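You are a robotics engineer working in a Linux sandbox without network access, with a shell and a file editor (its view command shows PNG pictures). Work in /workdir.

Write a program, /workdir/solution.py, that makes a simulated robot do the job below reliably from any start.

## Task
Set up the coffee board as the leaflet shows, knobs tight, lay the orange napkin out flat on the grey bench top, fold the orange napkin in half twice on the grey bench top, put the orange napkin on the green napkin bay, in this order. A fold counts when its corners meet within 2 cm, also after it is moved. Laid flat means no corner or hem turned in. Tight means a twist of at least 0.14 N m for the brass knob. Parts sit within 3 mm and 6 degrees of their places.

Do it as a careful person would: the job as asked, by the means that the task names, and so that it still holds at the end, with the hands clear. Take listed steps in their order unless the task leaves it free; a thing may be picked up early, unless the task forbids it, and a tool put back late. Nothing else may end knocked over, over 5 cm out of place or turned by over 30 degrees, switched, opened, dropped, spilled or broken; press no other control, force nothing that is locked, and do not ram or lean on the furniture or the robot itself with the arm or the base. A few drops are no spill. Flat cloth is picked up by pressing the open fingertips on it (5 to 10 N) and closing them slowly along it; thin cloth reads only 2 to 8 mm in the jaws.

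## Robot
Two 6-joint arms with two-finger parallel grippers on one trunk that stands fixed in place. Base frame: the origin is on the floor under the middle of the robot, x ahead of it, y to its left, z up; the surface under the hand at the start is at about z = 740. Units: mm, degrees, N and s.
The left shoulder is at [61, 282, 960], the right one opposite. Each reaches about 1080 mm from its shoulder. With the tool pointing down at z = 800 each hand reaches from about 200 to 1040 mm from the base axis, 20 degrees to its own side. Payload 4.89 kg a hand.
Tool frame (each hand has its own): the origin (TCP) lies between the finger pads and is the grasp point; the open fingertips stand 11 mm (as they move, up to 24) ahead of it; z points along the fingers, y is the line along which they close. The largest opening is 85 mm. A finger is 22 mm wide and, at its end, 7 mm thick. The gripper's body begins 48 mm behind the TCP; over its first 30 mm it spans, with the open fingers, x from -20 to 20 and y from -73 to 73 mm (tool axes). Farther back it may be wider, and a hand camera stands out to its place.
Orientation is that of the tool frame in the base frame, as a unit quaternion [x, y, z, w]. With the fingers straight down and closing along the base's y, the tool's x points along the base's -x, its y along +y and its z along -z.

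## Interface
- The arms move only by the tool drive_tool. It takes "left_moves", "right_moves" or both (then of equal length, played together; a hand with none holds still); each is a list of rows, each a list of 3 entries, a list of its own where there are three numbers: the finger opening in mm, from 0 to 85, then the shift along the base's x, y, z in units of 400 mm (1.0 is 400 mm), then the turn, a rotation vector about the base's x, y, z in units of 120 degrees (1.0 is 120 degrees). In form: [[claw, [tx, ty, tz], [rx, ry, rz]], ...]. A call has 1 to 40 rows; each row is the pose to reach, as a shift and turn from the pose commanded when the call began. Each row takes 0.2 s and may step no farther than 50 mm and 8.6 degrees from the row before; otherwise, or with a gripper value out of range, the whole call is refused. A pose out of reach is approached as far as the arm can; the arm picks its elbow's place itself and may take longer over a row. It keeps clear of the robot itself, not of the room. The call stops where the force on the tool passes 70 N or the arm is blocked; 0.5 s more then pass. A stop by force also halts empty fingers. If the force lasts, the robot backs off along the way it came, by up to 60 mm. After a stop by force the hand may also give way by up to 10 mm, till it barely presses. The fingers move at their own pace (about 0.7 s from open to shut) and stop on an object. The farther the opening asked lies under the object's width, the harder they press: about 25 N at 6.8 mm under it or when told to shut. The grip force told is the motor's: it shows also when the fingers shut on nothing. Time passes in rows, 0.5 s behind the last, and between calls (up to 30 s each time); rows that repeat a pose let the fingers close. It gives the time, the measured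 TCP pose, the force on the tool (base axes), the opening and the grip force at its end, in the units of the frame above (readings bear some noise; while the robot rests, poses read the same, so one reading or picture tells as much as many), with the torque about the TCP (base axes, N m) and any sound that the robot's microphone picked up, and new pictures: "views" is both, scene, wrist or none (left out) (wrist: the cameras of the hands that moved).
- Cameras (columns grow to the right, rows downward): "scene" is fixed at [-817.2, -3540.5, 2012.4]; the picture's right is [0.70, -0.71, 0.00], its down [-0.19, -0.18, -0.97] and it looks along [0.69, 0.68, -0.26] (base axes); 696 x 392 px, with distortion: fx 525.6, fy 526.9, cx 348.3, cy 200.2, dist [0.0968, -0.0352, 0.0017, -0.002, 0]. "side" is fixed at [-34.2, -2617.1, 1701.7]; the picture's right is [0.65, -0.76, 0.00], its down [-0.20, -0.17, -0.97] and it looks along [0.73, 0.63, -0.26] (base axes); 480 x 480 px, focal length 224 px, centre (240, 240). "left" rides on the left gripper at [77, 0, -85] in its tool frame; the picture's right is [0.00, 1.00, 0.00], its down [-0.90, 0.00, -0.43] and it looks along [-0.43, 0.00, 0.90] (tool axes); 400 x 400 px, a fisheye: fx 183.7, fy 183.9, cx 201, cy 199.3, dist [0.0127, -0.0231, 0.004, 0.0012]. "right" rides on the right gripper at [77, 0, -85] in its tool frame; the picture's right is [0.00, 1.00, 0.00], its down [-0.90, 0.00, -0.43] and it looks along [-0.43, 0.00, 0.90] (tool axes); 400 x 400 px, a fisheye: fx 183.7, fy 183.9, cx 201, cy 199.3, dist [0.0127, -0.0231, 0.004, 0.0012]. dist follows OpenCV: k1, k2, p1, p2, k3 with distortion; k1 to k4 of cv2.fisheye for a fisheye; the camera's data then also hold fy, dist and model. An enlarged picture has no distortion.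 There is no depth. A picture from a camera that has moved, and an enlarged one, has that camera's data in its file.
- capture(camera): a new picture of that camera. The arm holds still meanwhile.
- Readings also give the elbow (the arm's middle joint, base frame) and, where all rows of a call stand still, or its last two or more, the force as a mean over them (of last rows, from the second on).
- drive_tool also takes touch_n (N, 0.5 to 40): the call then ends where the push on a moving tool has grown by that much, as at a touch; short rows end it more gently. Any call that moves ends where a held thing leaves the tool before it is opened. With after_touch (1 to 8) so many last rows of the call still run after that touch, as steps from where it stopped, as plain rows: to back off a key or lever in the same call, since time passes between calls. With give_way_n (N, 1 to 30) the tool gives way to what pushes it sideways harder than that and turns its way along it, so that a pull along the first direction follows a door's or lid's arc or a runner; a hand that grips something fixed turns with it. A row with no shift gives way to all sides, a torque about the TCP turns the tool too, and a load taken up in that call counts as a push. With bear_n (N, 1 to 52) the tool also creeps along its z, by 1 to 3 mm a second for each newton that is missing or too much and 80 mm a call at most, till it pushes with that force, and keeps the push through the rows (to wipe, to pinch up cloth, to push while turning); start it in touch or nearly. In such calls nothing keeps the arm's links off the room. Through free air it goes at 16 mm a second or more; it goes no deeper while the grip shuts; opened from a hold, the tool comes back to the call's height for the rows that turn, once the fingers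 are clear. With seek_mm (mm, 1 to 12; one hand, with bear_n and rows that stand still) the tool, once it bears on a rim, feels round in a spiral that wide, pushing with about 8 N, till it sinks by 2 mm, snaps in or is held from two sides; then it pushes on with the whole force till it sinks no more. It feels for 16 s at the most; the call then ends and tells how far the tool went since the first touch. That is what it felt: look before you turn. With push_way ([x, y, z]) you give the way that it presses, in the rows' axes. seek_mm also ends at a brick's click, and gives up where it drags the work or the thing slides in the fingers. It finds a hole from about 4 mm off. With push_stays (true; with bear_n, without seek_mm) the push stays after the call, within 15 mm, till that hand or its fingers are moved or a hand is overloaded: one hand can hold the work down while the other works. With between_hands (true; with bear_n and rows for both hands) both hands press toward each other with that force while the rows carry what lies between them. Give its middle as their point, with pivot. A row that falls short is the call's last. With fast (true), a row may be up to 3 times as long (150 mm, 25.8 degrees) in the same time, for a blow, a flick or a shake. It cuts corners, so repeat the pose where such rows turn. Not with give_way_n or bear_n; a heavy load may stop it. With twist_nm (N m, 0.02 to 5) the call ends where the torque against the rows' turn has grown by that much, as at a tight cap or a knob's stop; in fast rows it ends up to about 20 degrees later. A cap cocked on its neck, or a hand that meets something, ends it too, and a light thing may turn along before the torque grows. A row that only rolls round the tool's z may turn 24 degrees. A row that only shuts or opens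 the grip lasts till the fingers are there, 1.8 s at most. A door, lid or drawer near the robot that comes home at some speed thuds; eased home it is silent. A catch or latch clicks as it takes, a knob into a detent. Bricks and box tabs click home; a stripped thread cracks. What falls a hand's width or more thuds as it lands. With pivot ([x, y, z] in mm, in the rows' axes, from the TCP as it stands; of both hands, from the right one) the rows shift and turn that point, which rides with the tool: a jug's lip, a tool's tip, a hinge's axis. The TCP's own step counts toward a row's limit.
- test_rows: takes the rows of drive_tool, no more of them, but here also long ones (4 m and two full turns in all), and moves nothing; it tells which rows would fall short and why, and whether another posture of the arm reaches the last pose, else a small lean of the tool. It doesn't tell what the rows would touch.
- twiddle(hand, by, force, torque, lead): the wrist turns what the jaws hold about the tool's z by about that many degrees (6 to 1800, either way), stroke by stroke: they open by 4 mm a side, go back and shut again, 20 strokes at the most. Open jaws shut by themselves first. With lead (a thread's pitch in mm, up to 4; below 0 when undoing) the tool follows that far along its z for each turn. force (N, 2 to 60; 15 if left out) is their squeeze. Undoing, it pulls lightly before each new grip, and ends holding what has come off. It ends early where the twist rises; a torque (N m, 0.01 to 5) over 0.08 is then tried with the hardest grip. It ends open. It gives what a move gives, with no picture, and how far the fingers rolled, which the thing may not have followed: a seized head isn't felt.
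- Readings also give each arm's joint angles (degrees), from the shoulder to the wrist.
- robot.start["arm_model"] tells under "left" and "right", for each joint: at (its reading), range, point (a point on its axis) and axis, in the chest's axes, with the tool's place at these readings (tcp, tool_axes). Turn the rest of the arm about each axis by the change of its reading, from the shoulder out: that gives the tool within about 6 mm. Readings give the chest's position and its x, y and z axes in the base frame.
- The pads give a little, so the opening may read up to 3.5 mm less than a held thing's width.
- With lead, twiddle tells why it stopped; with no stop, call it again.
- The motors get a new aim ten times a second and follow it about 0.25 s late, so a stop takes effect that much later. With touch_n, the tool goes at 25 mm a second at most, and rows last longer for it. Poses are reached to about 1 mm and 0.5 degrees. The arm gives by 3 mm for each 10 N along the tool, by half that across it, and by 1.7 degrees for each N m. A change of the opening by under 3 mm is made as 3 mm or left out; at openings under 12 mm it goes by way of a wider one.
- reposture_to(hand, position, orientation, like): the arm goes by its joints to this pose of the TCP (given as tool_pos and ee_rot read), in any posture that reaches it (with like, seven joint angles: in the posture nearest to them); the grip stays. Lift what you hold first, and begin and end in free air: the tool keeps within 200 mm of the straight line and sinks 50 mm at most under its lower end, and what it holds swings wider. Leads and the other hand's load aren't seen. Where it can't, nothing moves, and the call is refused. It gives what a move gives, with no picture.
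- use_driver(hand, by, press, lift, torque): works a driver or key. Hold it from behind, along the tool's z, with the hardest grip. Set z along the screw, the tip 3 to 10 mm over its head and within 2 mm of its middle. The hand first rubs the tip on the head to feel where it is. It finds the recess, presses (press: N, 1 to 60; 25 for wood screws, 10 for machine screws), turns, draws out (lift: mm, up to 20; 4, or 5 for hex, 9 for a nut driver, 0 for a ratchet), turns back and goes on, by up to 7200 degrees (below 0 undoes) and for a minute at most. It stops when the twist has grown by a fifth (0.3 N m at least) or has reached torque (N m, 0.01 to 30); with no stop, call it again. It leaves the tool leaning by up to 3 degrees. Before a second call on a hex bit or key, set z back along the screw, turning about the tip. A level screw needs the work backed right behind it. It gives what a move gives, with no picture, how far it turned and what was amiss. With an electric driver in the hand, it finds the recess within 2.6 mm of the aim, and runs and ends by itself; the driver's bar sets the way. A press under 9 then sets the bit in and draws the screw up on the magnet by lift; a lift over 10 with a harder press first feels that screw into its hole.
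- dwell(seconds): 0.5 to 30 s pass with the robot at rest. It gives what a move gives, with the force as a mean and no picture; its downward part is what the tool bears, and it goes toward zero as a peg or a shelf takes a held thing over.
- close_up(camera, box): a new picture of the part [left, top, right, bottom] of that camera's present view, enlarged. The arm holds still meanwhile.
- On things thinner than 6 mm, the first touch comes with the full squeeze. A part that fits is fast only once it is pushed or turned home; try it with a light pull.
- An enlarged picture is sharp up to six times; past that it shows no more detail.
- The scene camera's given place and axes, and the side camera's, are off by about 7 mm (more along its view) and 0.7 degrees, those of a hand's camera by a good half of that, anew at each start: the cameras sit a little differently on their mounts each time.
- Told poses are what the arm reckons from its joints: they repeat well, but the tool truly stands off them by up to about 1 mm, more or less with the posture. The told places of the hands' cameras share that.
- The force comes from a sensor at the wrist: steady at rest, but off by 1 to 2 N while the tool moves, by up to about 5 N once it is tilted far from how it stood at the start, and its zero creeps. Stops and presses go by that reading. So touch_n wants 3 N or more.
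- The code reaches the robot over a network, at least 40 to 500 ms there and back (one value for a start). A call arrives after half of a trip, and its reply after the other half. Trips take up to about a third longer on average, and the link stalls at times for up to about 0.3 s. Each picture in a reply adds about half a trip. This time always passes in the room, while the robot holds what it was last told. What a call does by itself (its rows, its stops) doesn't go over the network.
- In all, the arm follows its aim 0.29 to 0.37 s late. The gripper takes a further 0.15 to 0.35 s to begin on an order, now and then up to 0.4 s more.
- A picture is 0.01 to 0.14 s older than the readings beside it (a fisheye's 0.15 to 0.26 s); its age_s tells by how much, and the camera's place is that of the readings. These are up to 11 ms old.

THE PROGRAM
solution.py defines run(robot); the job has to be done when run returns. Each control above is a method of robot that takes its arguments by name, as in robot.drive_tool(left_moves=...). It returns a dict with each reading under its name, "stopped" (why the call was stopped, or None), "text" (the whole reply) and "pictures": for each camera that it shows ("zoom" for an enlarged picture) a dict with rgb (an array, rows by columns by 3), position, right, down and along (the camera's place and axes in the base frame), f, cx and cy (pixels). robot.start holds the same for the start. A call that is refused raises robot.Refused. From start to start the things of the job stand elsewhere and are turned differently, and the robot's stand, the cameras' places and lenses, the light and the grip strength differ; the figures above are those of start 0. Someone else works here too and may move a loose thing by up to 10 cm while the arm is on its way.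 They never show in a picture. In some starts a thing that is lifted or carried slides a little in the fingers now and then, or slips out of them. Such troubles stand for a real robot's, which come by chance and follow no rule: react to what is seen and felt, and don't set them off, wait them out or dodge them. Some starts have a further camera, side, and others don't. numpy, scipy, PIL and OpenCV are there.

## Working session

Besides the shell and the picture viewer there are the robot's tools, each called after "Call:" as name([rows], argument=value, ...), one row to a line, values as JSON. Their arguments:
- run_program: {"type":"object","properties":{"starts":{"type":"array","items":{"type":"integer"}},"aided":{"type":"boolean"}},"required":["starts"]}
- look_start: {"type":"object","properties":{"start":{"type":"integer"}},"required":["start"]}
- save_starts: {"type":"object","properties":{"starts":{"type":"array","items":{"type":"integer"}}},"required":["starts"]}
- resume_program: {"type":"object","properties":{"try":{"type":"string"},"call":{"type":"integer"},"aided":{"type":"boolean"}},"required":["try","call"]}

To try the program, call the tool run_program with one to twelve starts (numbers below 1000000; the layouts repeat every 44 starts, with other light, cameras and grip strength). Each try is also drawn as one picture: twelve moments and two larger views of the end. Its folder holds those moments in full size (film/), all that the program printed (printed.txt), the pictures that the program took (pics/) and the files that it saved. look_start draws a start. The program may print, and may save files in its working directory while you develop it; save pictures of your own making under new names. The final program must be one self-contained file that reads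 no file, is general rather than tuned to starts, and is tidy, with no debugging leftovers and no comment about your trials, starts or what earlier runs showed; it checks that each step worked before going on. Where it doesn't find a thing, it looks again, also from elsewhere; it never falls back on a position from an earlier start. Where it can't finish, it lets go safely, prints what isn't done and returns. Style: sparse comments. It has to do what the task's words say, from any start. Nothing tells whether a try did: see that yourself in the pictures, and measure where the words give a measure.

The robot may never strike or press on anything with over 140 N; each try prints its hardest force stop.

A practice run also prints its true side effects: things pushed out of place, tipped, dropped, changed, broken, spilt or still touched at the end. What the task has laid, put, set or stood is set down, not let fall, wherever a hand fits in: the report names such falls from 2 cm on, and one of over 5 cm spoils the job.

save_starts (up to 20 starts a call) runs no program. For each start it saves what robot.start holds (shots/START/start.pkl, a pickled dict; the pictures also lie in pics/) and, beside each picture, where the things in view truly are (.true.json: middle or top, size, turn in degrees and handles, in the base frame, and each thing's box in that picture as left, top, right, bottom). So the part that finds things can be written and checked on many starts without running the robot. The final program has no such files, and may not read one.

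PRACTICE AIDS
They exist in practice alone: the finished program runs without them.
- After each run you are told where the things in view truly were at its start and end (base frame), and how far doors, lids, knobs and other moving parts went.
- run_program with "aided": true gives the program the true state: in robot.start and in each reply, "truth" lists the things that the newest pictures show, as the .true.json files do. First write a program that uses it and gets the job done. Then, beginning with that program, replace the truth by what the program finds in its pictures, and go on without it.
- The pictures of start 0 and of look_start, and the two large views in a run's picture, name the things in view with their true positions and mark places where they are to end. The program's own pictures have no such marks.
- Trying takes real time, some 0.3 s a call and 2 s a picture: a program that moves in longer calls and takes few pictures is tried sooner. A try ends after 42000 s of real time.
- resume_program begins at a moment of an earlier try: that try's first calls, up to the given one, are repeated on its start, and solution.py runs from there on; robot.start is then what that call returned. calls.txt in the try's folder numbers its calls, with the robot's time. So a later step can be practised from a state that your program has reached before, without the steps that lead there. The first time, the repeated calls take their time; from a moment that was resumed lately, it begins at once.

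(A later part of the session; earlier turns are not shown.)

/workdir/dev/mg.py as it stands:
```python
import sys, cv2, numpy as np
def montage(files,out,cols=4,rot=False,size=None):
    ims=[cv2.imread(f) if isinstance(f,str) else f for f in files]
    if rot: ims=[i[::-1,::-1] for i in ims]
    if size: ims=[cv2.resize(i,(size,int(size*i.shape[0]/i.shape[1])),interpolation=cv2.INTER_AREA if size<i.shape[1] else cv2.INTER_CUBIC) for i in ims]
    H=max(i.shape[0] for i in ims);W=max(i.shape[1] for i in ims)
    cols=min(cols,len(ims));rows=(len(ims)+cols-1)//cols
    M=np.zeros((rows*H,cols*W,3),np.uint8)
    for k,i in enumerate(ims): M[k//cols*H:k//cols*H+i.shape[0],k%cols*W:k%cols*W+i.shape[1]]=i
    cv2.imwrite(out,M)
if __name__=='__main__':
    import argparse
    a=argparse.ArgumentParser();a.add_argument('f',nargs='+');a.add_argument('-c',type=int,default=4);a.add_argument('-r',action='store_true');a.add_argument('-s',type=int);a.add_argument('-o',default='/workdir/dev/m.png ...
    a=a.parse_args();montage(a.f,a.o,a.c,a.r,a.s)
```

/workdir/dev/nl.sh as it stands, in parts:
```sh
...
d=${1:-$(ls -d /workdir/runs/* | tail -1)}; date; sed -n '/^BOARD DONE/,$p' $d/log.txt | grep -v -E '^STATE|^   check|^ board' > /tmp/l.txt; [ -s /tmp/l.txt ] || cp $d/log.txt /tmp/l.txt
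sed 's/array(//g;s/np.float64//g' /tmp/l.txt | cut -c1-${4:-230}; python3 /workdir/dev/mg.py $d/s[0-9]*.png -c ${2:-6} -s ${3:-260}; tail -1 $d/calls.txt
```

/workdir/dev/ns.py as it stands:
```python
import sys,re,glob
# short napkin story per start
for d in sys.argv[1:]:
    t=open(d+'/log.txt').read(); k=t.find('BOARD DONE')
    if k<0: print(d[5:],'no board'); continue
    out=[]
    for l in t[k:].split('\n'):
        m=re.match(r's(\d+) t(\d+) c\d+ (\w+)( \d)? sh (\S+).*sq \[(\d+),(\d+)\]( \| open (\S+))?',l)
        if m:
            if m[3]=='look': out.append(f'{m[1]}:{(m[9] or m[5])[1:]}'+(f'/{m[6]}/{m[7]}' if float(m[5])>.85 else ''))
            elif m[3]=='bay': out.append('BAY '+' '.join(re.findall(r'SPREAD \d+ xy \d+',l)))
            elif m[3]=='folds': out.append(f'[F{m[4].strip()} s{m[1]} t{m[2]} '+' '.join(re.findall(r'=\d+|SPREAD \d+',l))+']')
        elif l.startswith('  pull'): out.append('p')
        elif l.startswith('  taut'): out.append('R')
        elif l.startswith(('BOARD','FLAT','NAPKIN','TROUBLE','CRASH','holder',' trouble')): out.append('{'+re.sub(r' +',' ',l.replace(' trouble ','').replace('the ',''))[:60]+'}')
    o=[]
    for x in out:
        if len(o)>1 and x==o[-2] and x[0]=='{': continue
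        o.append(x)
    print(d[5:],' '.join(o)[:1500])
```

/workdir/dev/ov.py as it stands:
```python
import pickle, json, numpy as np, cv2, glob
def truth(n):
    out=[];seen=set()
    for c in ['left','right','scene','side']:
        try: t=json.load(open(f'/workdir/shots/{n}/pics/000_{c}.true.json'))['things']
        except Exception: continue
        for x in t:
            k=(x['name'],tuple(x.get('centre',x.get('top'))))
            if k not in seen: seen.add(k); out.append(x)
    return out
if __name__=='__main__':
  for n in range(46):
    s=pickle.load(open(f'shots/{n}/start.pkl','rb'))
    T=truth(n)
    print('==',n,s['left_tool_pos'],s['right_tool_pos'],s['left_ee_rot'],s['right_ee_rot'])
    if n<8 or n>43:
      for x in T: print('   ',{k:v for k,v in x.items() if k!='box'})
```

View /workdir/dev/m.png

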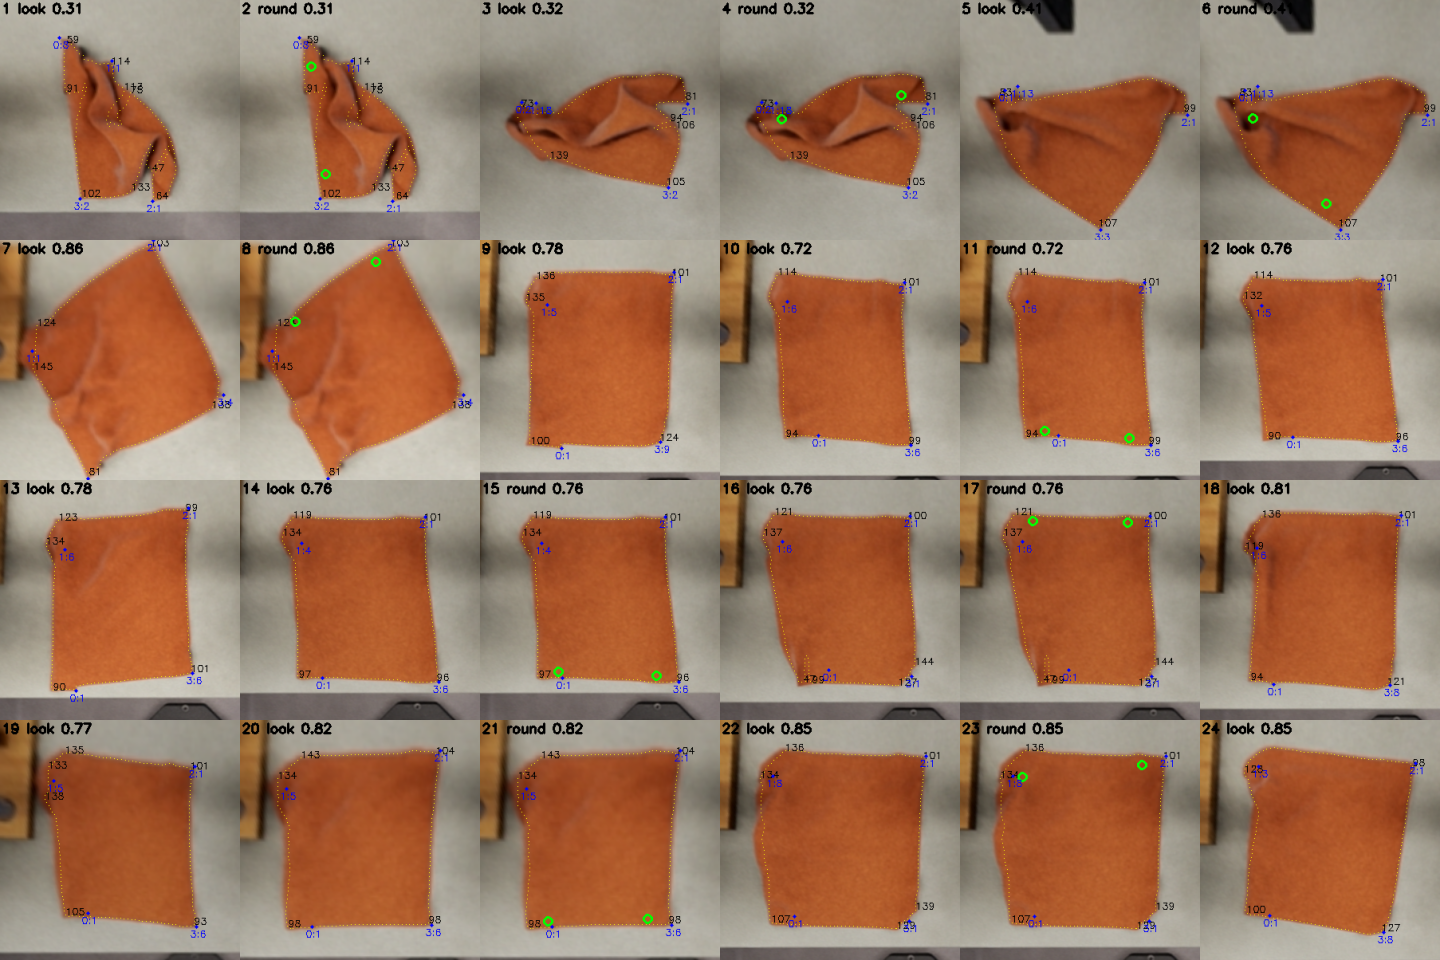

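```bash
cd /workdir && python3 dev/mg.py $(ls runs/055_start3/s[0-9]*.png | head -32) -c 8 -s 200 -o dev/m0.png;python3 dev/mg.py $(ls runs/055_start21/s[0-9]*.png | head -40) -c 8 -s 200 -o dev/m2.png;  python3 dev/ns.py runs/055_start{3,21,10,8,1,14,12,15}; grep -B12 -A6 SHORT runs/055_start3/log.txt | cut -c1-420
```

```text
055_start3 {BOARD DONE 869.5 c324} {holder at [ 817.81 -344.9 740. ] 104.63 for [ 817.76 -345.29} 1:.3 R 3:.44 R 5:.74 p 6:.71 R 8:.76 R 10:.75 R 12:.78 p 13:.73 15:.76 p 16:.77 p 17:.76 {left hand did not get to its place} {left hand did not get to its place} {TROUBLE Trouble('left hand did not get to its place')} {holder at [ 750.87 -179.69 740. ] 103.91 for [ 686.69 -144.6} {holder at [771.13 -99.51 740. ] 104.54 for [ 686.69 -144.64 } {holder at [ 771.53 -100.15 740. ] 104.67 for [ 686.69 -144.6} {holder at [771.06 -99.98 740. ] 104.41 for [ 686.69 -144.64 } {holder at [ 770.68 -119.42 740. ] 104.51 for [ 686.69 -144.6} {holder at [771.41 -99.55 740. ] 104.35 for [ 686.69 -144.64 } {TROUBLE Lost('post holder could not be moved')}
055_start21 {BOARD DONE 844.9 c324} 1:.26 3:.28 R 5:.43 R 7:.68 R 9:.85 p 10:.81 12:.83 14:.83 R 16:.84 R 18:.9/227/113 p 19:.93/239/115 p 20:.89/239/114 p 21:.94/243/115 p 22:.9/243/118 p 23:.96/245/116 R 25:.91/235/122 p 26:.87 p 27:.91/240/111 p 28:.89/246/109 p 29:.95/247/107 p 30:.93/249/108 R 32:.9/244/103 p 33:.93/247/101 p 34:.91/252/104 p 35:.96/253/102 {FLAT 1329.2} [F0 s36 t1331 ] [F1 s39 t1429 =9 =17] [F2 s43 t1531 SPREAD 12] BAY SPREAD 23 xy 20 {NAPKIN DONE 1617.3}
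055_start10 {BOARD DONE 853.0 c334} 1:.37 3:.37 R 5:.76 R 7:.76 R 9:.88/217/148 R 11:.87/215/145 R 13:.86/223/139 p 14:.89/232/110 p 15:.91/246/110 p 16:.95/250/112 p 17:.93/251/111 {FLAT 1080.1} [F0 s18 t1082 ] [F1 s21 t1179 =10 =17] [F2 s24 t1265 SPREAD 20] BAY SPREAD 24 xy 22 {NAPKIN DONE 1351.6}
055_start8 {BOARD DONE 967.0 c317} 1:.29 3:.33 R 5:.55 R 7:.8 R 9:.95/226/120 p 10:.9/224/116 p 11:.96/236/124 R 13:.97/245/142 R 15:.98/254/125 p 16:.94/255/110 {FLAT 1253.9} [F0 s17 t1257 ] {a move was stopped: stopped in row 8 (left hand): arm was bl} [F0 s19 t1358 ] [F0 s20 t1434 ] {a move was stopped: stopped in row 8 (left hand): arm was bl} [F0 s21 t1510 ] [F0 s22 t1585 ] {a move was stopped: stopped in row 8 (left hand): arm was bl} [F0 s23 t1661 ] [F0 s24 t1738 ] {a move was stopped: stopped in row 8 (left hand): arm was bl} [F0 s25 t1814 ] [F0 s26 t1890 ] {a move was stopped: stopped in row 9 (left hand): arm was bl} [F0 s27 t1965 ] {a move was stopped: stopped in row 8 (left hand): arm was bl} [F0 s28 t2041 ] {CRASH capped}
055_start1 {BOARD DONE 932.5 c347} {holder at [ 817.4 -314.52 740. ] 75.9 for [ 817.38 -314.66 7} 1:.31 R {napkin slipped out of fingers} 3:.31 R 5:.51 R 7:.78 R 9:.96/262/105 {FLAT 1108.9} [F0 s10 t1111 ] [F1 s13 t1211 =5 =1] {a move was stopped: stopped in row 10 (left hand): arm was b} [F1 s15 t1300 =5 =2] [F1 s16 t1368 =5 =4] {a move was stopped: stopped in row 9 (left hand): arm was bl} [F1 s17 t1435 =4 =4] {a move was stopped: stopped in row 10 (left hand): arm was b} [F1 s18 t1502 =3 =3] {a move was stopped: stopped in row 9 (left hand): arm was bl} [F1 s19 t1569 =4 =3] [F1 s20 t1635 =4 =4] {a move was stopped: stopped in row 9 (left hand): arm was bl} [F1 s21 t1702 =4 =4] [F1 s22 t1769 =3 =4] {a move was stopped: stopped in row 10 (left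 hand): arm was b} [F1 s23 t1837 =4 =3] [F1 s24 t1906 =4 =3] {a move was stopped: stopped in row 10 (left hand): arm was b} [F1 s25 t1973 =4 =3] {CRASH capped}
055_start14 {BOARD DONE 927.8 c291} 1:.25 R 3:.46 R 5:.71 R 7:.69 R 9:.74 R 11:.96/253/105 {FLAT 1125.4} [F0 s12 t1129 ] [F1 s15 t1243 =4 =9] {a move was stopped: stopped in row 11 (left hand): arm was b} [F1 s17 t1344 =3 =7] [F1 s18 t1421 =8 =4] {a move was stopped: stopped in row 11 (left hand): arm was b} [F1 s19 t1499 =4 =8] [F1 s20 t1576 =3 =7] {a move was stopped: stopped in row 11 (left hand): arm was b} [F1 s21 t1653 =7 =3] [F1 s22 t1730 =7 =3] {a move was stopped: stopped in row 11 (left hand): arm was b} [F1 s23 t1807 =3 =7] [F1 s24 t1885 =3 =7] {a move was stopped: stopped in row 11 (left hand): arm was b} [F1 s25 t1962 =3 =7] {CRASH capped}
055_start12 {BOARD DONE 1020.4 c346} {holder at [ 860.62 -484.83 740. ] 86.07 for [ 859.53 -484.19} 1:.31 R 3:.42 5:.45 R 7:.86/228/107 p 8:.97/261/100 {FLAT 1194.2} [F0 s9 t1197 ] {a move was stopped: stopped in row 9 (left hand): arm was bl} [F0 s12 t1323 ] [F0 s14 t1425 ] {a move was stopped: stopped in row 9 (left hand): arm was bl} [F0 s16 t1527 ] [F0 s17 t1605 ] {a move was stopped: stopped in row 10 (left hand): arm was b} [F0 s18 t1683 ] [F0 s19 t1762 ] {a move was stopped: stopped in row 9 (left hand): arm was bl} [F0 s22 t1885 ] [F0 s24 t1986 ] {a move was stopped: stopped in row 10 (left hand): arm was b} [F0 s26 t2088 ] {a move was stopped: stopped in row 9 (left hand): arm was bl} {CRASH capped}
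055_start15 {BOARD DONE 798.0 c302} 1:.28 R 3:.42 R 5:.74 p 6:.76 p 7:.91/248/103 p 8:.97/258/100 {FLAT 923.4} [F0 s9 t925 ] [F1 s12 t1021 =5 =1] [F2 s15 t1106 SPREAD 6] BAY SPREAD 13 xy 13 {NAPKIN DONE 1191.8}
s12 t1075 c413 look sh 0.78 size [271,219] yaw -6 at [609,-12] sq [202,110] | open 0.78 sides [239,221,274,163] diag 319 318 z [1,1,1,1]
  pull [28. 28.] [array([-2.6, -1.9,  5. ]), array([2.1, 2. , 4. ])]
s13 t1088 c420 look sh 0.72 size [278,217] yaw -4 at [616,-1] sq [197,113] | open 0.73 sides [243,211,264,160] diag 290 334 z [1,1,1,1]
  hem [(1.4, [499, 95], [471, -97]), (3.6, [758, 78], [724, -115])]
s15 t1107 c428 look sh 0.75 size [277,222] yaw 2 at [584,-34] sq [204,105] | open 0.76 sides [245,225,265,176] diag 302 343 z [2,2,1,1]
  pull [28. 28.] [array([ 2.3, -1.1,  4.8]), array([-1.9,  0.5,  3.8])]
s16 t1120 c435 look sh 0.76 size [282,221] yaw -1 at [576,-32] sq [204,108] | open 0.77 sides [246,223,267,185] diag 338 316 z [4,1,1,1]
  pull [28. 28.] [array([-1.7, -1.4,  3.3]), array([2.7, 1.9, 6.4])]
s17 t1133 c442 look sh 0.75 size [274,222] yaw 2 at [582,-32] sq [205,108] | open 0.76 sides [244,219,262,177] diag 301 338 z [3,1,1,1]
  hem [(1.0, [453, 62], [450, -145]), (3.4, [715, 66], [702, -136])]
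  pinch 40 [('left', 2.0), ('right', 2.0)]
   pinched c446 [-1,0,-1]#0 [5,-21,11]#3 [2.0, 2.0] sides [231,225,252,145] diag 291 310 z [13,1,1,1]
SHORT left [465.4   4.  853.5] [ 571.     -8.91 1074.73] [4.77 0.   0.  ] [32.0, 22.9, 0.0, 108.2, 131.9, 89.0, 36.0] right_elbow: [156.1, -375.0, 1372.0]
left joints allow a turn about the tool's z of: [210.0, -130.0]
right joints allow a turn about the tool's z of: [140.0, -200.0]
chest position: [-0.2, 0.0, 959.9]
chest axes: [[1.0, 0.0, 0.0001], [0.0, 1.0, 0.0], [-0.0001, 0.0, 1.0]]
head pan, tilt: [10.8, 49.7]
 trouble the left hand did not get to its place
SHORT left [465.6   6.  850.5] [465.27   6.79 900.49] [4.77 0.   0.  ] [31.9, 23.0, 0.0, 108.6, 132.5, 89.4, 36.5] e: 18.6
right_joint angles: [20.8, 13.8, 0.0, 120.1, 133.9, 89.5, 26.5]
right_elbow: [151.9, -377.1, 1373.0]
left joints allow a turn about the tool's z of: [210.0, -130.0]
chest position: [-0.1, 0.0, 959.9]
chest axes: [[1.0, 0.0, 0.0], [0.0, 1.0, 0.0], [0.0, 0.0, 1.0]]
head pan, tilt: [10.8, 49.7]
 trouble the left hand did not get to its place
SHORT left [465.6   6.  850.5] [465.27   6.79 900.49] [4.77 0.   0.  ] [31.9, 23.0, 0.0, 108.6, 132.5, 89.3, 36.5] e: 19.1
right_joint angles: [20.8, 13.8, 0.0, 120.1, 133.9, 89.5, 26.5]
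right_elbow: [151.9, -377.1, 1373.0]
left joints allow a turn about the tool's z of: [210.0, -130.0]
chest position: [-0.1, 0.0, 959.9]
chest axes: [[1.0, 0.0, 0.0], [0.0, 1.0, 0.0], [0.0, 0.0, 1.0]]
head pan, tilt: [10.8, 49.7]
```

View /workdir/dev/m0.png

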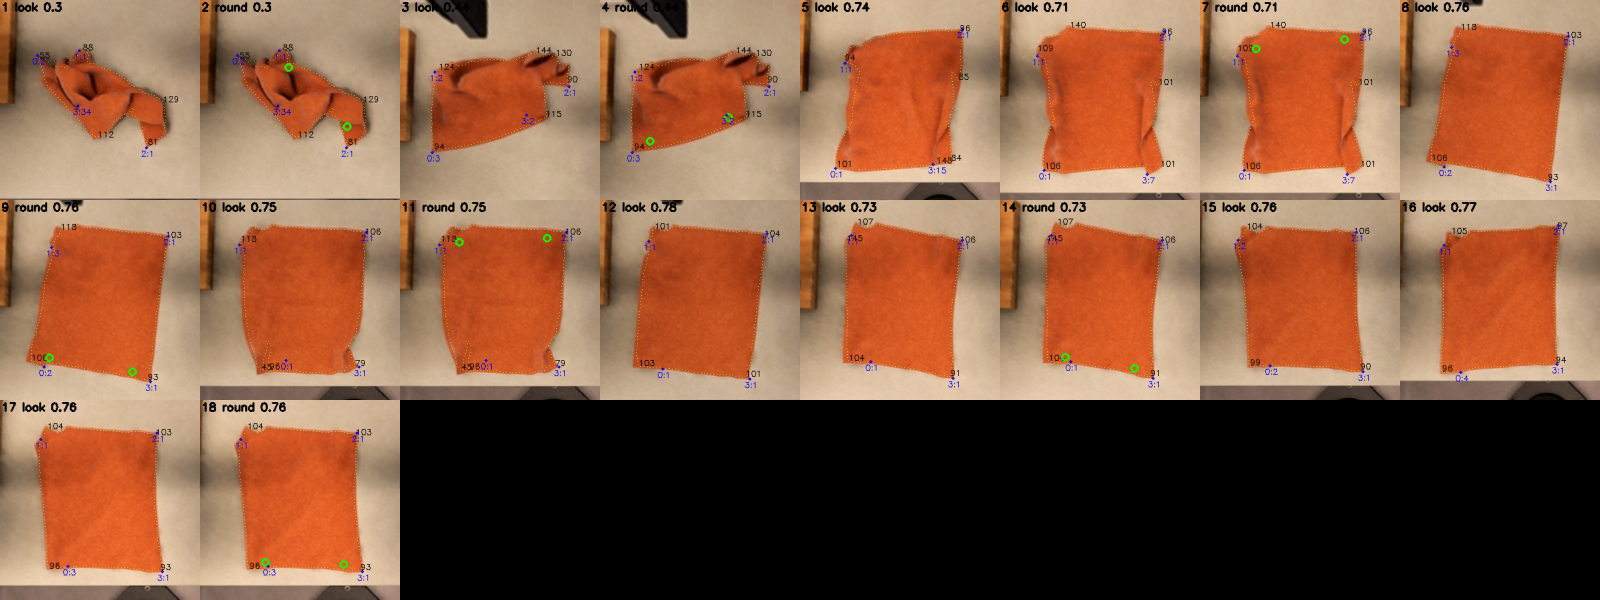

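View /workdir/dev/m2.png

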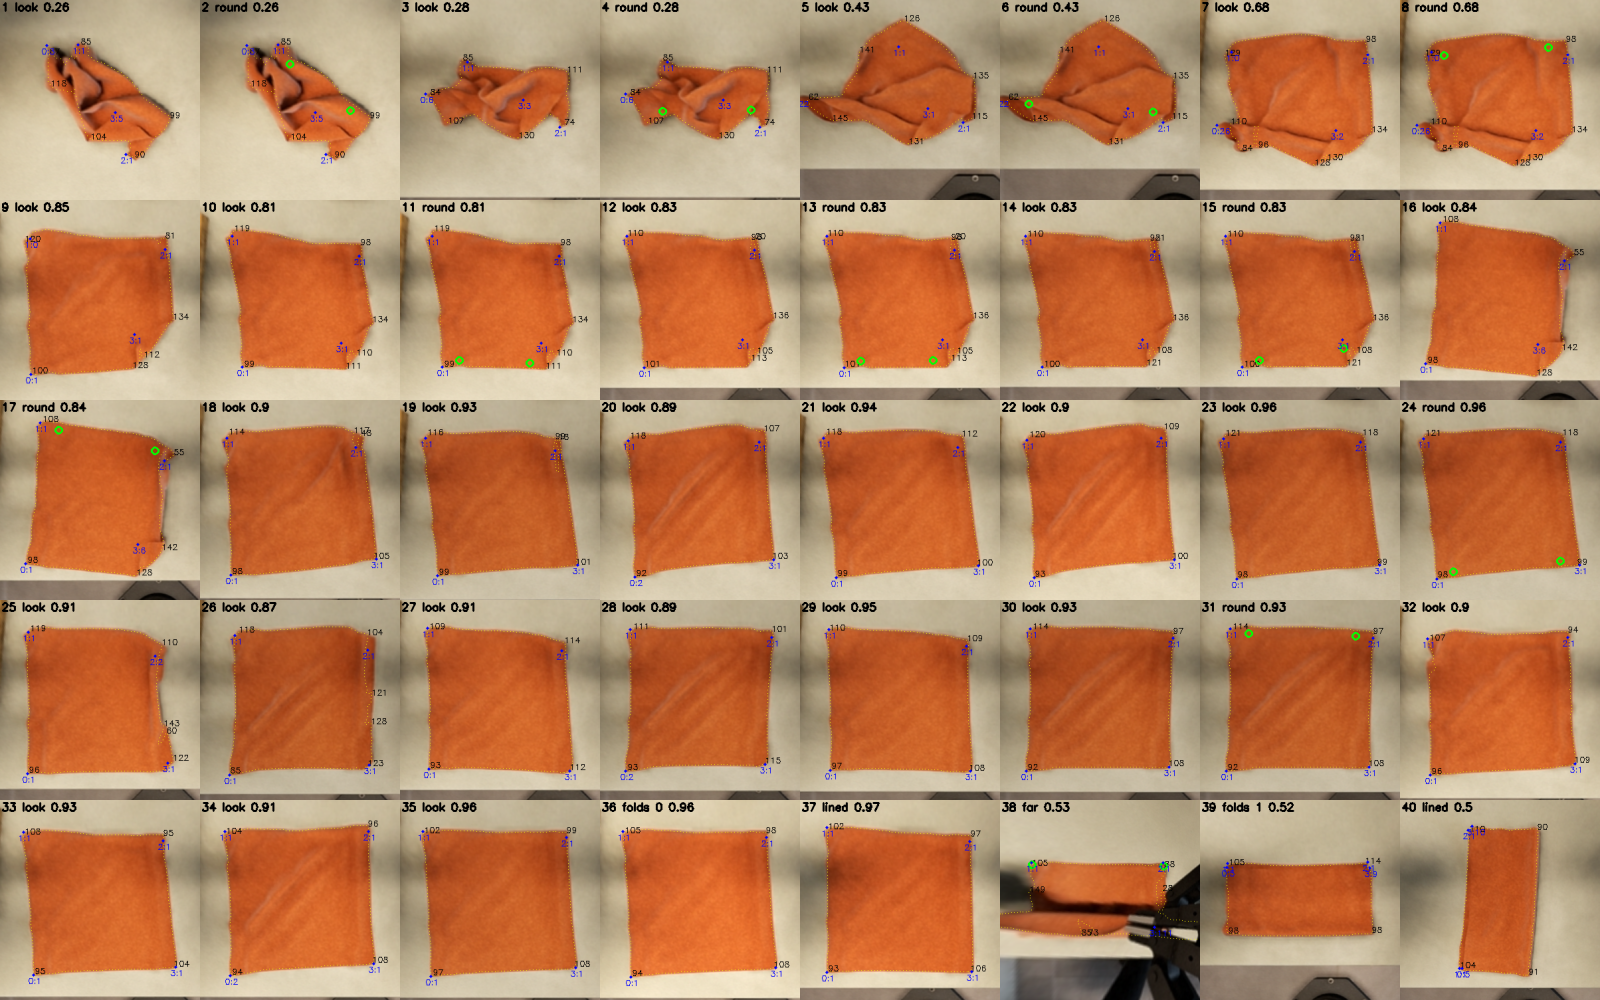

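```bash
cd /workdir && for s in 15 21 10; do echo == $s; sed -n '/^FLAT/,$p' runs/055_start$s/log.txt | grep -v -E '^   check|^ board|lined|expected' | sed 's/array(//g;s/np.float64//g' | cut -c1-200; done; for s in 1 8 12 14; do grep -A1 -m1 ^FLAT runs/055_start$s/log.txt | tail -1; done; python3 dev/mg.py runs/055_start{15,21,10}/s*_bay.png runs/055_start15/s15*  runs/055_start21/s43* runs/055_start10/s24* -c 3 -s 400
```

```text
== 15
FLAT 923.4
s9 t925 c365 folds 0 sh 0.97 size [274,270] yaw 4 at [671,22] sq [257,102] | open 0.97 sides [261,275,275,271] diag 379 386 z [4,1,1,1]
   edge x [-17,239,239,-27] true-est [[1,3,1]] [[8,5,0]] [[11,-2,-4]] [[5,-4,-10]]
  scoop [(1.6, [-4. , -1.4,  1.9])), (1.6, [-0.3, -0.2,  1.2]))]
   scooped c382 [0,13,-29]#0 [1,-2,-31]#3 [1.6, 1.6] sides [256,274,270,269] diag 374 382 z [16,4,1,16]
   far x [180,173] true-est [[0,5,2]] [[6,-3,0]]
   placed c387 [4,-14,-29]#0 [2,2,-31]#3 [1.6, 1.6] PAIRS [-13,-2,28]=31 [-15,3,33]=36 top 34
   free c391 [] PAIRS [-2,-4,10]=11 [-2,0,3]=4 top 21
   dabbed c401 [] PAIRS [-2,-4,3]=5 [-1,0,1]=1 top 11
s12 t1021 c404 folds 1 sh 0.49 size [135,275] yaw -1 at [587,-94] sq [124,97] | open 0.5 PAIRS [-2,-4,3]=5 [-1,0,1]=1 top 11
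   edge x [-23,245,250,-22] true-est [[3,-1,0],[3,2,-13]] [[6,0,-2],[6,-1,0]] [[1,130,0]] [[2,125,0]]
  scoop [(1.6, [-3.7, -4.6,  2.3])), (2.0, [-0.9,  2. ,  2.1]))]
   scooped c421 [0,1,-26]#1 [-54,28,79]#1 [1.6, 2.0] PAIRS [0,-1,2]=2 [6,4,2]=7 top 17
   far x [175,180] true-est [[2,2,-1],[1,1,1]] [[-4,133,2]]
   placed c426 [0,2,-26]#1 [-66,-25,68]#1 [2.0, 2.0] SPREAD 35 xy 18 [[-12,0,31],[-2,-6,32],[6,3,1],[6,2,2]] top 32
   free c430 [] SPREAD 7 xy 6 [[3,-2,3],[-1,-2,6],[-1,3,1],[-1,2,2]] top 19
   dabbed c435 [] SPREAD 6 xy 6 [[3,-2,2],[-1,-2,5],[-1,3,1],[-1,2,2]] top 19
s15 t1106 c438 folds 2 sh 0.25 size [139,137] yaw 1 at [584,-96] sq [130,100] | open 0.26 SPREAD 6 xy 6 [[3,-2,2],[-1,-2,5],[-1,3,1],[-1,2,2]] top 19
   edge x [-23,108,109,-25] true-est [[3,5,-2],[1,0,2],[5,0,-16],[-1,0,-5]] [[-126,-1,-24]] [[-127,133,-15]] [[3,135,-1]]
  scoop [(3.1, [-3.1, -2.5, 10.6]))]
   scooped c456 [1,0,-30]#2 [3.1] SPREAD 9 xy 9 [[3,4,22],[1,0,21],[-2,-3,18],[-1,-1,19]] top 22
   hanging c457 [0,-1,-31]#2 [2.7] SPREAD 9 xy 9 [[4,3,266],[2,0,264],[-4,-3,265],[-2,-1,266]] top 266
   placed c459 [1,0,-31]#2 [2.7] SPREAD 9 xy 9 [[3,4,49],[1,0,48],[-3,-3,47],[-2,-1,48]] top 49
   free c462 [] SPREAD 13 xy 13 [[6,4,10],[4,-2,15],[-6,-2,9],[-5,0,9]] top 22
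s17 t1191 c468 bay sh 0.27 size [146,142] yaw -1 at [763,513] sq [128,108] | open 0.27 SPREAD 13 xy 13 [[6,4,10],[4,-2,14],[-6,-2,9],[-5,0,9]] top 21
  bay [-1.2  -2.63 -8.  ] False
NAPKIN DONE 1191.8
== 21
FLAT 1329.2
s36 t1331 c559 folds 0 sh 0.96 size [274,274] yaw 3 at [605,42] sq [252,104] | open 0.96 sides [273,270,246,274] diag 366 385 z [1,1,1,1]
   edge x [-22,243,231,-22] true-est [[1,4,-8]] [[8,5,-4]] [[-3,8,-4]] [[6,0,-7]]
  scoop [(1.7, [ 5.7, -6.6, -3.5])), (1.4, [ 2. , -1.6,  0.7]))]
   scooped c576 [0,3,-28]#0 [0,-6,-26]#3 [1.7, 1.4] sides [270,265,244,266] diag 358 381 z [15,1,1,14]
   far x [182,180] true-est [[5,1,-2]] [[7,1,-4]]
   placed c581 [2,-4,-27]#0 [2,5,-27]#3 [1.7, 1.4] PAIRS [-12,-4,31]=33 [-14,2,30]=33 top 32
   free c585 [] PAIRS [-6,-2,4]=7 [-12,-5,14]=19 top 15
   dabbed c595 [] PAIRS [-8,-2,4]=9 [-14,-5,8]=17 top 14
s39 t1429 c598 folds 1 sh 0.50 size [136,277] yaw 0 at [544,-114] sq [130,109] | open 0.52 PAIRS [-8,-2,4]=9 [-14,-5,8]=17 top 14
   edge x [-21,244,252,-23] true-est [[0,-6,-3],[1,1,-12]] [[4,2,0],[6,-10,9]] [[-2,117,2]] [[2,124,-3]]
  scoop [(2.0, [ 4.1, -9.7,  2.1])), (2.0, [1.9, 2.7, 3.1]))]
   scooped c623 [0,1,-26]#1 [-57,26,81]#0 [2.0, 2.0] PAIRS [3,-12,8]=15 [-3,2,1]=4 top 16
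   far x [178,183] true-est [[1,5,0],[3,-7,8]] [[-2,123,2]]
   placed c628 [0,1,-27]#1 [-68,-30,70]#1 [2.0, 2.0] SPREAD 34 xy 14 [[-8,-2,30],[-2,-2,33],[4,7,1],[6,-4,9]] top 34
   free c632 [] SPREAD 13 xy 12 [[1,-3,5],[-2,-1,11],[-2,7,1],[2,-4,4]] top 27
   dabbed c637 [] SPREAD 12 xy 12 [[1,-3,5],[-2,0,11],[-2,7,1],[2,-4,4]] top 27
s43 t1531 c640 folds 2 sh 0.25 size [139,134] yaw 0 at [540,-122] sq [126,111] | open 0.27 SPREAD 12 xy 12 [[1,-3,5],[-2,0,11],[-2,7,1],[2,-4,4]] top 27
   edge x [-23,110,107,-24] true-est [[7,4,-1],[4,1,6],[9,1,-18],[8,5,-1]] [[-125,1,-6]] [[-121,130,-29]] [[5,133,7]]
  scoop [(3.1, [ 6.3, -8.5,  5.2]))]
   scooped c658 [1,2,-30]#2 [3.1] SPREAD 13 xy 12 [[3,1,21],[0,1,22],[-6,-5,18],[4,2,21]] top 26
   hanging c659 [1,-1,-31]#2 [2.7] SPREAD 13 xy 13 [[2,2,257],[1,0,258],[-7,-5,259],[3,3,257]] top 259
   placed c661 [1,1,-30]#2 [2.7] SPREAD 12 xy 12 [[3,2,45],[1,1,46],[-6,-5,45],[3,3,44]] top 46
   free c664 [] SPREAD 23 xy 14 [[2,2,30],[3,-5,35],[-10,0,17],[4,3,29]] top 35
s45 t1617 c670 bay sh 0.28 size [155,149] yaw -8 at [703,531] sq [128,125] | open 0.28 SPREAD 23 xy 20 [[5,2,14],[5,-4,20],[-15,-2,9],[4,5,14]] top 29
  bay [-0.55 -0.1  -8.  ] False
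NAPKIN DONE 1617.3
== 10
FLAT 1080.1
s18 t1082 c440 folds 0 sh 0.94 size [271,272] yaw 17 at [697,-3] sq [251,113] | open 0.93 sides [262,262,266,243] diag 372 358 z [1,1,3,1]
   edge x [-22,237,244,-22] true-est [[1,1,-6]] [[8,-3,-6]] [[7,-2,-1]] [[7,6,-6]]
  scoop [(1.5, [-1.1,  2.6,  0.7])), (1.5, [ 1.4, -2. , -3. ]))]
   scooped c457 [0,4,-29]#0 [0,-7,-21]#3 [1.5, 1.5] sides [265,263,266,243] diag 372 362 z [16,1,3,11]
   far x [174,174] true-est [[4,-3,-6]] [[2,-1,2]]
   placed c462 [1,-5,-28]#0 [1,4,-21]#3 [1.5, 1.5] PAIRS [-13,-5,31]=34 [-11,15,25]=31 top 34
   free c466 [] PAIRS [-1,-4,6]=7 [-6,4,17]=18 top 19
   dabbed c476 [] PAIRS [-5,-8,3]=10 [-7,4,15]=17 top 16
s21 t1179 c479 folds 1 sh 0.48 size [136,276] yaw -2 at [588,-138] sq [127,99] | open 0.49 PAIRS [-5,-8,3]=10 [-7,4,15]=17 top 16
   edge x [-24,241,248,-20] true-est [[7,-4,2],[4,-1,-15]] [[2,2,-4],[-4,-4,11]] [[-11,125,9]] [[3,126,-2]]
  scoop [(2.0, [-1.8, -0.8,  3.1])), (2.0, [ 1.2,  1.7, -1.7]))]
   scooped c496 [1,-3,-27]#1 [-56,23,82]#0 [2.0, 2.0] PAIRS [-6,-7,15]=18 [-12,1,1]=12 top 20
   far x [170,172] true-est [[2,2,-2],[-5,-4,13]] [[-6,127,11]]
   placed c501 [-2,5,-28]#1 [-69,-29,69]#1 [2.0, 2.0] SPREAD 34 xy 21 [[-13,0,27],[2,-3,34],[8,4,1],[2,-2,13]] top 34
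   free c505 [] SPREAD 25 xy 9 [[-1,-2,17],[-2,-1,25],[4,5,1],[0,-3,16]] top 25
   dabbed c510 [] SPREAD 20 xy 17 [[-1,0,9],[-2,4,14],[1,7,1],[2,-10,11]] top 23
s24 t1265 c513 folds 2 sh 0.25 size [140,138] yaw 0 at [584,-144] sq [127,105] | open 0.26 SPREAD 20 xy 17 [[-1,0,9],[-2,4,14],[1,7,1],[2,-10,11]] top 23
   edge x [-24,105,108,-26] true-est [[3,-4,4],[0,-5,10],[-2,0,-9],[19,4,6]] [[-111,1,1]] [[-114,135,11]] [[2,125,5]]
  scoop [(3.2, [-0.4,  2. ,  4.1]))]
   scooped c531 [0,0,-27]#2 [3.2] SPREAD 21 xy 21 [[-2,0,17],[-5,0,19],[-7,-2,16],[13,4,18]] top 22
   hanging c532 [-1,-1,-28]#2 [2.8] SPREAD 22 xy 19 [[-1,-2,261],[-2,-3,262],[-6,-4,263],[9,8,252]] top 263
   placed c534 [0,-1,-28]#2 [2.8] SPREAD 22 xy 21 [[-2,-2,44],[-3,0,46],[-7,-4,45],[12,6,38]] top 46
   free c537 [] SPREAD 25 xy 23 [[-1,0,17],[-1,-4,22],[-11,2,9],[12,2,19]] top 29
s26 t1351 c543 bay sh 0.27 size [148,142] yaw -2 at [759,491] sq [125,109] | open 0.26 SPREAD 24 xy 22 [[0,0,16],[0,-4,21],[-10,2,9],[12,2,18]] top 29
  bay [ 1.22  0.44 -8.  ] False
NAPKIN DONE 1351.6
s10 t1111 c424 folds 0 sh 0.98 size [271,274] yaw 2 at [596,-41] sq [262,102] | open 0.96 sides [268,265,272,270] diag 381 380 z [3,1,11,1]
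s17 t1257 c427 folds 0 sh 0.96 size [280,268] yaw 0 at [591,-148] sq [257,112] | open 0.94 sides [260,260,269,272] diag 375 376 z [3,1,1,1]
s9 t1197 c418 folds 0 sh 0.98 size [279,270] yaw 4 at [661,-166] sq [261,102] | open 0.97 sides [266,269,271,274] diag 377 387 z [5,1,4,1]
s12 t1129 c361 folds 0 sh 0.97 size [278,271] yaw -0 at [597,-36] sq [251,105] | open 0.96 sides [260,268,275,272] diag 383 378 z [1,1,1,1]
```

View /workdir/dev/m.png

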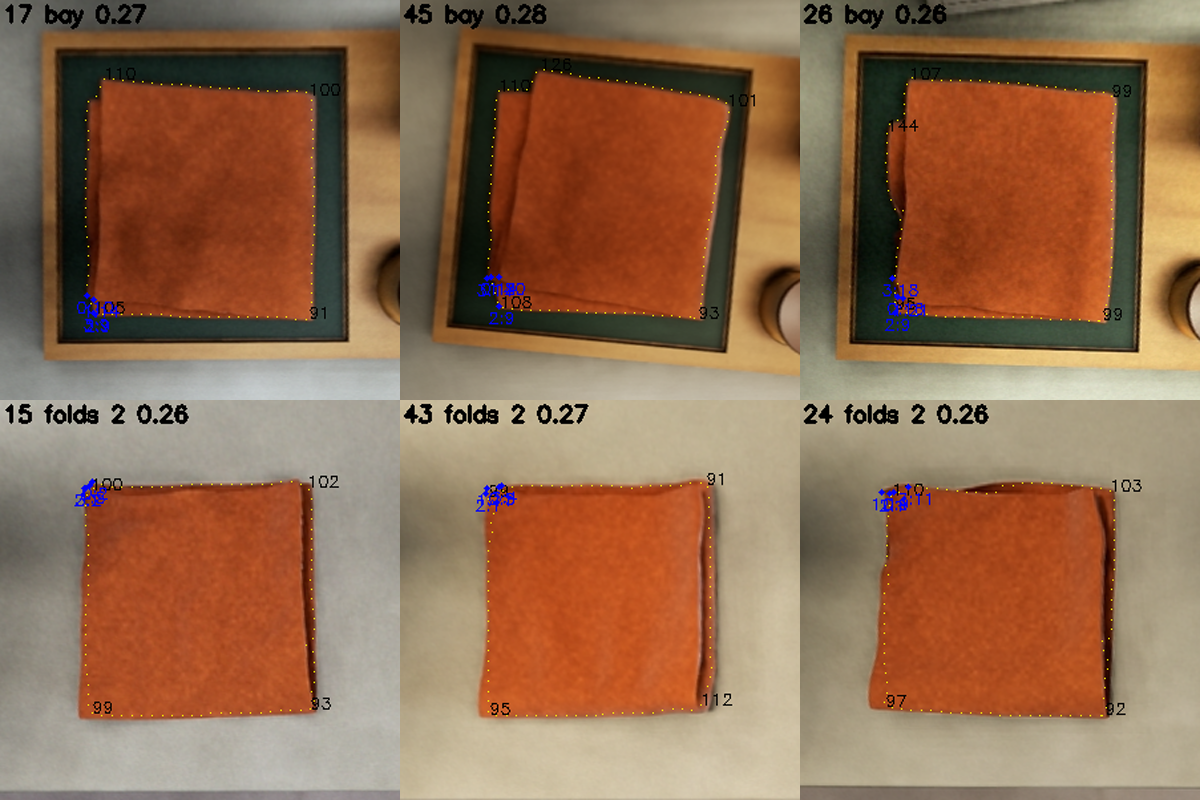

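```bash
cd /workdir && cat dev/lib.py | head -40; ls runs/055_start21/v*sheet* | tail -12
```

```text
import sys,glob,pickle,json,os
exec(''.join(open(f).read() for f in sorted(glob.glob('/workdir/src/*.py'))))
def trace(*a): pass
def keep(*a): pass
def versus(*a): return ''
def log(*a): print(*a)
np.set_printoptions(precision=2,suppress=True,linewidth=200)
class FH:
    def __init__(s,name): s.name=name; s.white=None; s.mount=np.zeros(6); s.side=1 if name=='left' else -1
def views(d,pat='*'):
    H={n:FH(n) for n in('left','right')}; out=[]
    for f in sorted(glob.glob(f'{d}/v[0-9][0-9][0-9]_{pat}.pkl')):
        r=pickle.load(open(f,'rb')); h=H[r['hand']]; h.pos,h.rot,h.width=r['tool'][0],Rot.from_quat(r['tool'][1]),r['tool'][2]
        if 'mount' in r:
            h=FH(r['hand']); h.pos,h.rot,h.width=r['tool'][0],Rot.from_quat(r['tool'][1]),r['tool'][2]; h.mount=r['mount']; h.white=r['white']
        v=View(r['data'],h); v.call=r.get('call'); v.tag=r['tag']; v.file=f; v.extra=r.get('extra'); out.append(v)
    return out
def bgr(v,s=1):
    im=np.clip(v.rgb,0,255).astype(np.uint8)[:,:,::-1].copy()
    return cv2.resize(im,None,fx=s,fy=s,interpolation=cv2.INTER_CUBIC) if s!=1 else im
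sys.path.insert(0,'/workdir/dev')
from mg import montage
def show(ims,cols=4,out='/workdir/dev/m.png',rot=False,size=None): montage(ims,out,cols,rot,size)
def draw(v,items,s=2,text=None):
    im=bgr(v,s)
    for model,place in items:
        pairs=place.world(outline(model,place,v)); 
        if not len(pairs): continue
        px=v.project(pairs[:,0]); _,_,w,near=match(v,pairs,0.6)
        for p,ok in zip(px,(w>.3)&near):
            cv2.circle(im,tuple(np.round(((p+.5)*s-.5)*8).astype(int)),int(9+2*s),(0,255,0) if ok else (255,0,255),-1,cv2.LINE_AA,3)
    if text: cv2.putText(im,text,(3,18),0,.55,(255,255,255),3); cv2.putText(im,text,(3,18),0,.55,(0,0,0),1)
    return im
def measure(build,g0,items,slack,reaches=(1.5,1,.7,.5,.5),mount=False,gs=2.0):
    """joint fit of shape parameters; items: list of [place, views]"""
    keys=list(g0); g=np.array([g0[k] for k in keys],float); free=np.flatnonzero(slack)
    for reach in reaches:
        hands=list({id(v.hand):v.hand for _,vs in items for v in vs}.values()) if mount else []
        n=len(g)+len(items)*len(free)+6*len(hands)
        H=np.zeros((n,n)); b=np.zeros(n); rows=[]
runs/055_start21/v158_sheet_look.pkl
runs/055_start21/v159_sheet_folds.pkl
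runs/055_start21/v160_sheet_folds.pkl
runs/055_start21/v161_sheet_far.pkl
runs/055_start21/v162_sheet_far.pkl
runs/055_start21/v163_sheet_folds.pkl
runs/055_start21/v164_sheet_folds.pkl
runs/055_start21/v165_sheet_far.pkl
runs/055_start21/v166_sheet_far.pkl
runs/055_start21/v167_sheet_folds.pkl
runs/055_start21/v168_sheet_folds.pkl
runs/055_start21/v169_sheet_bay.pkl
```

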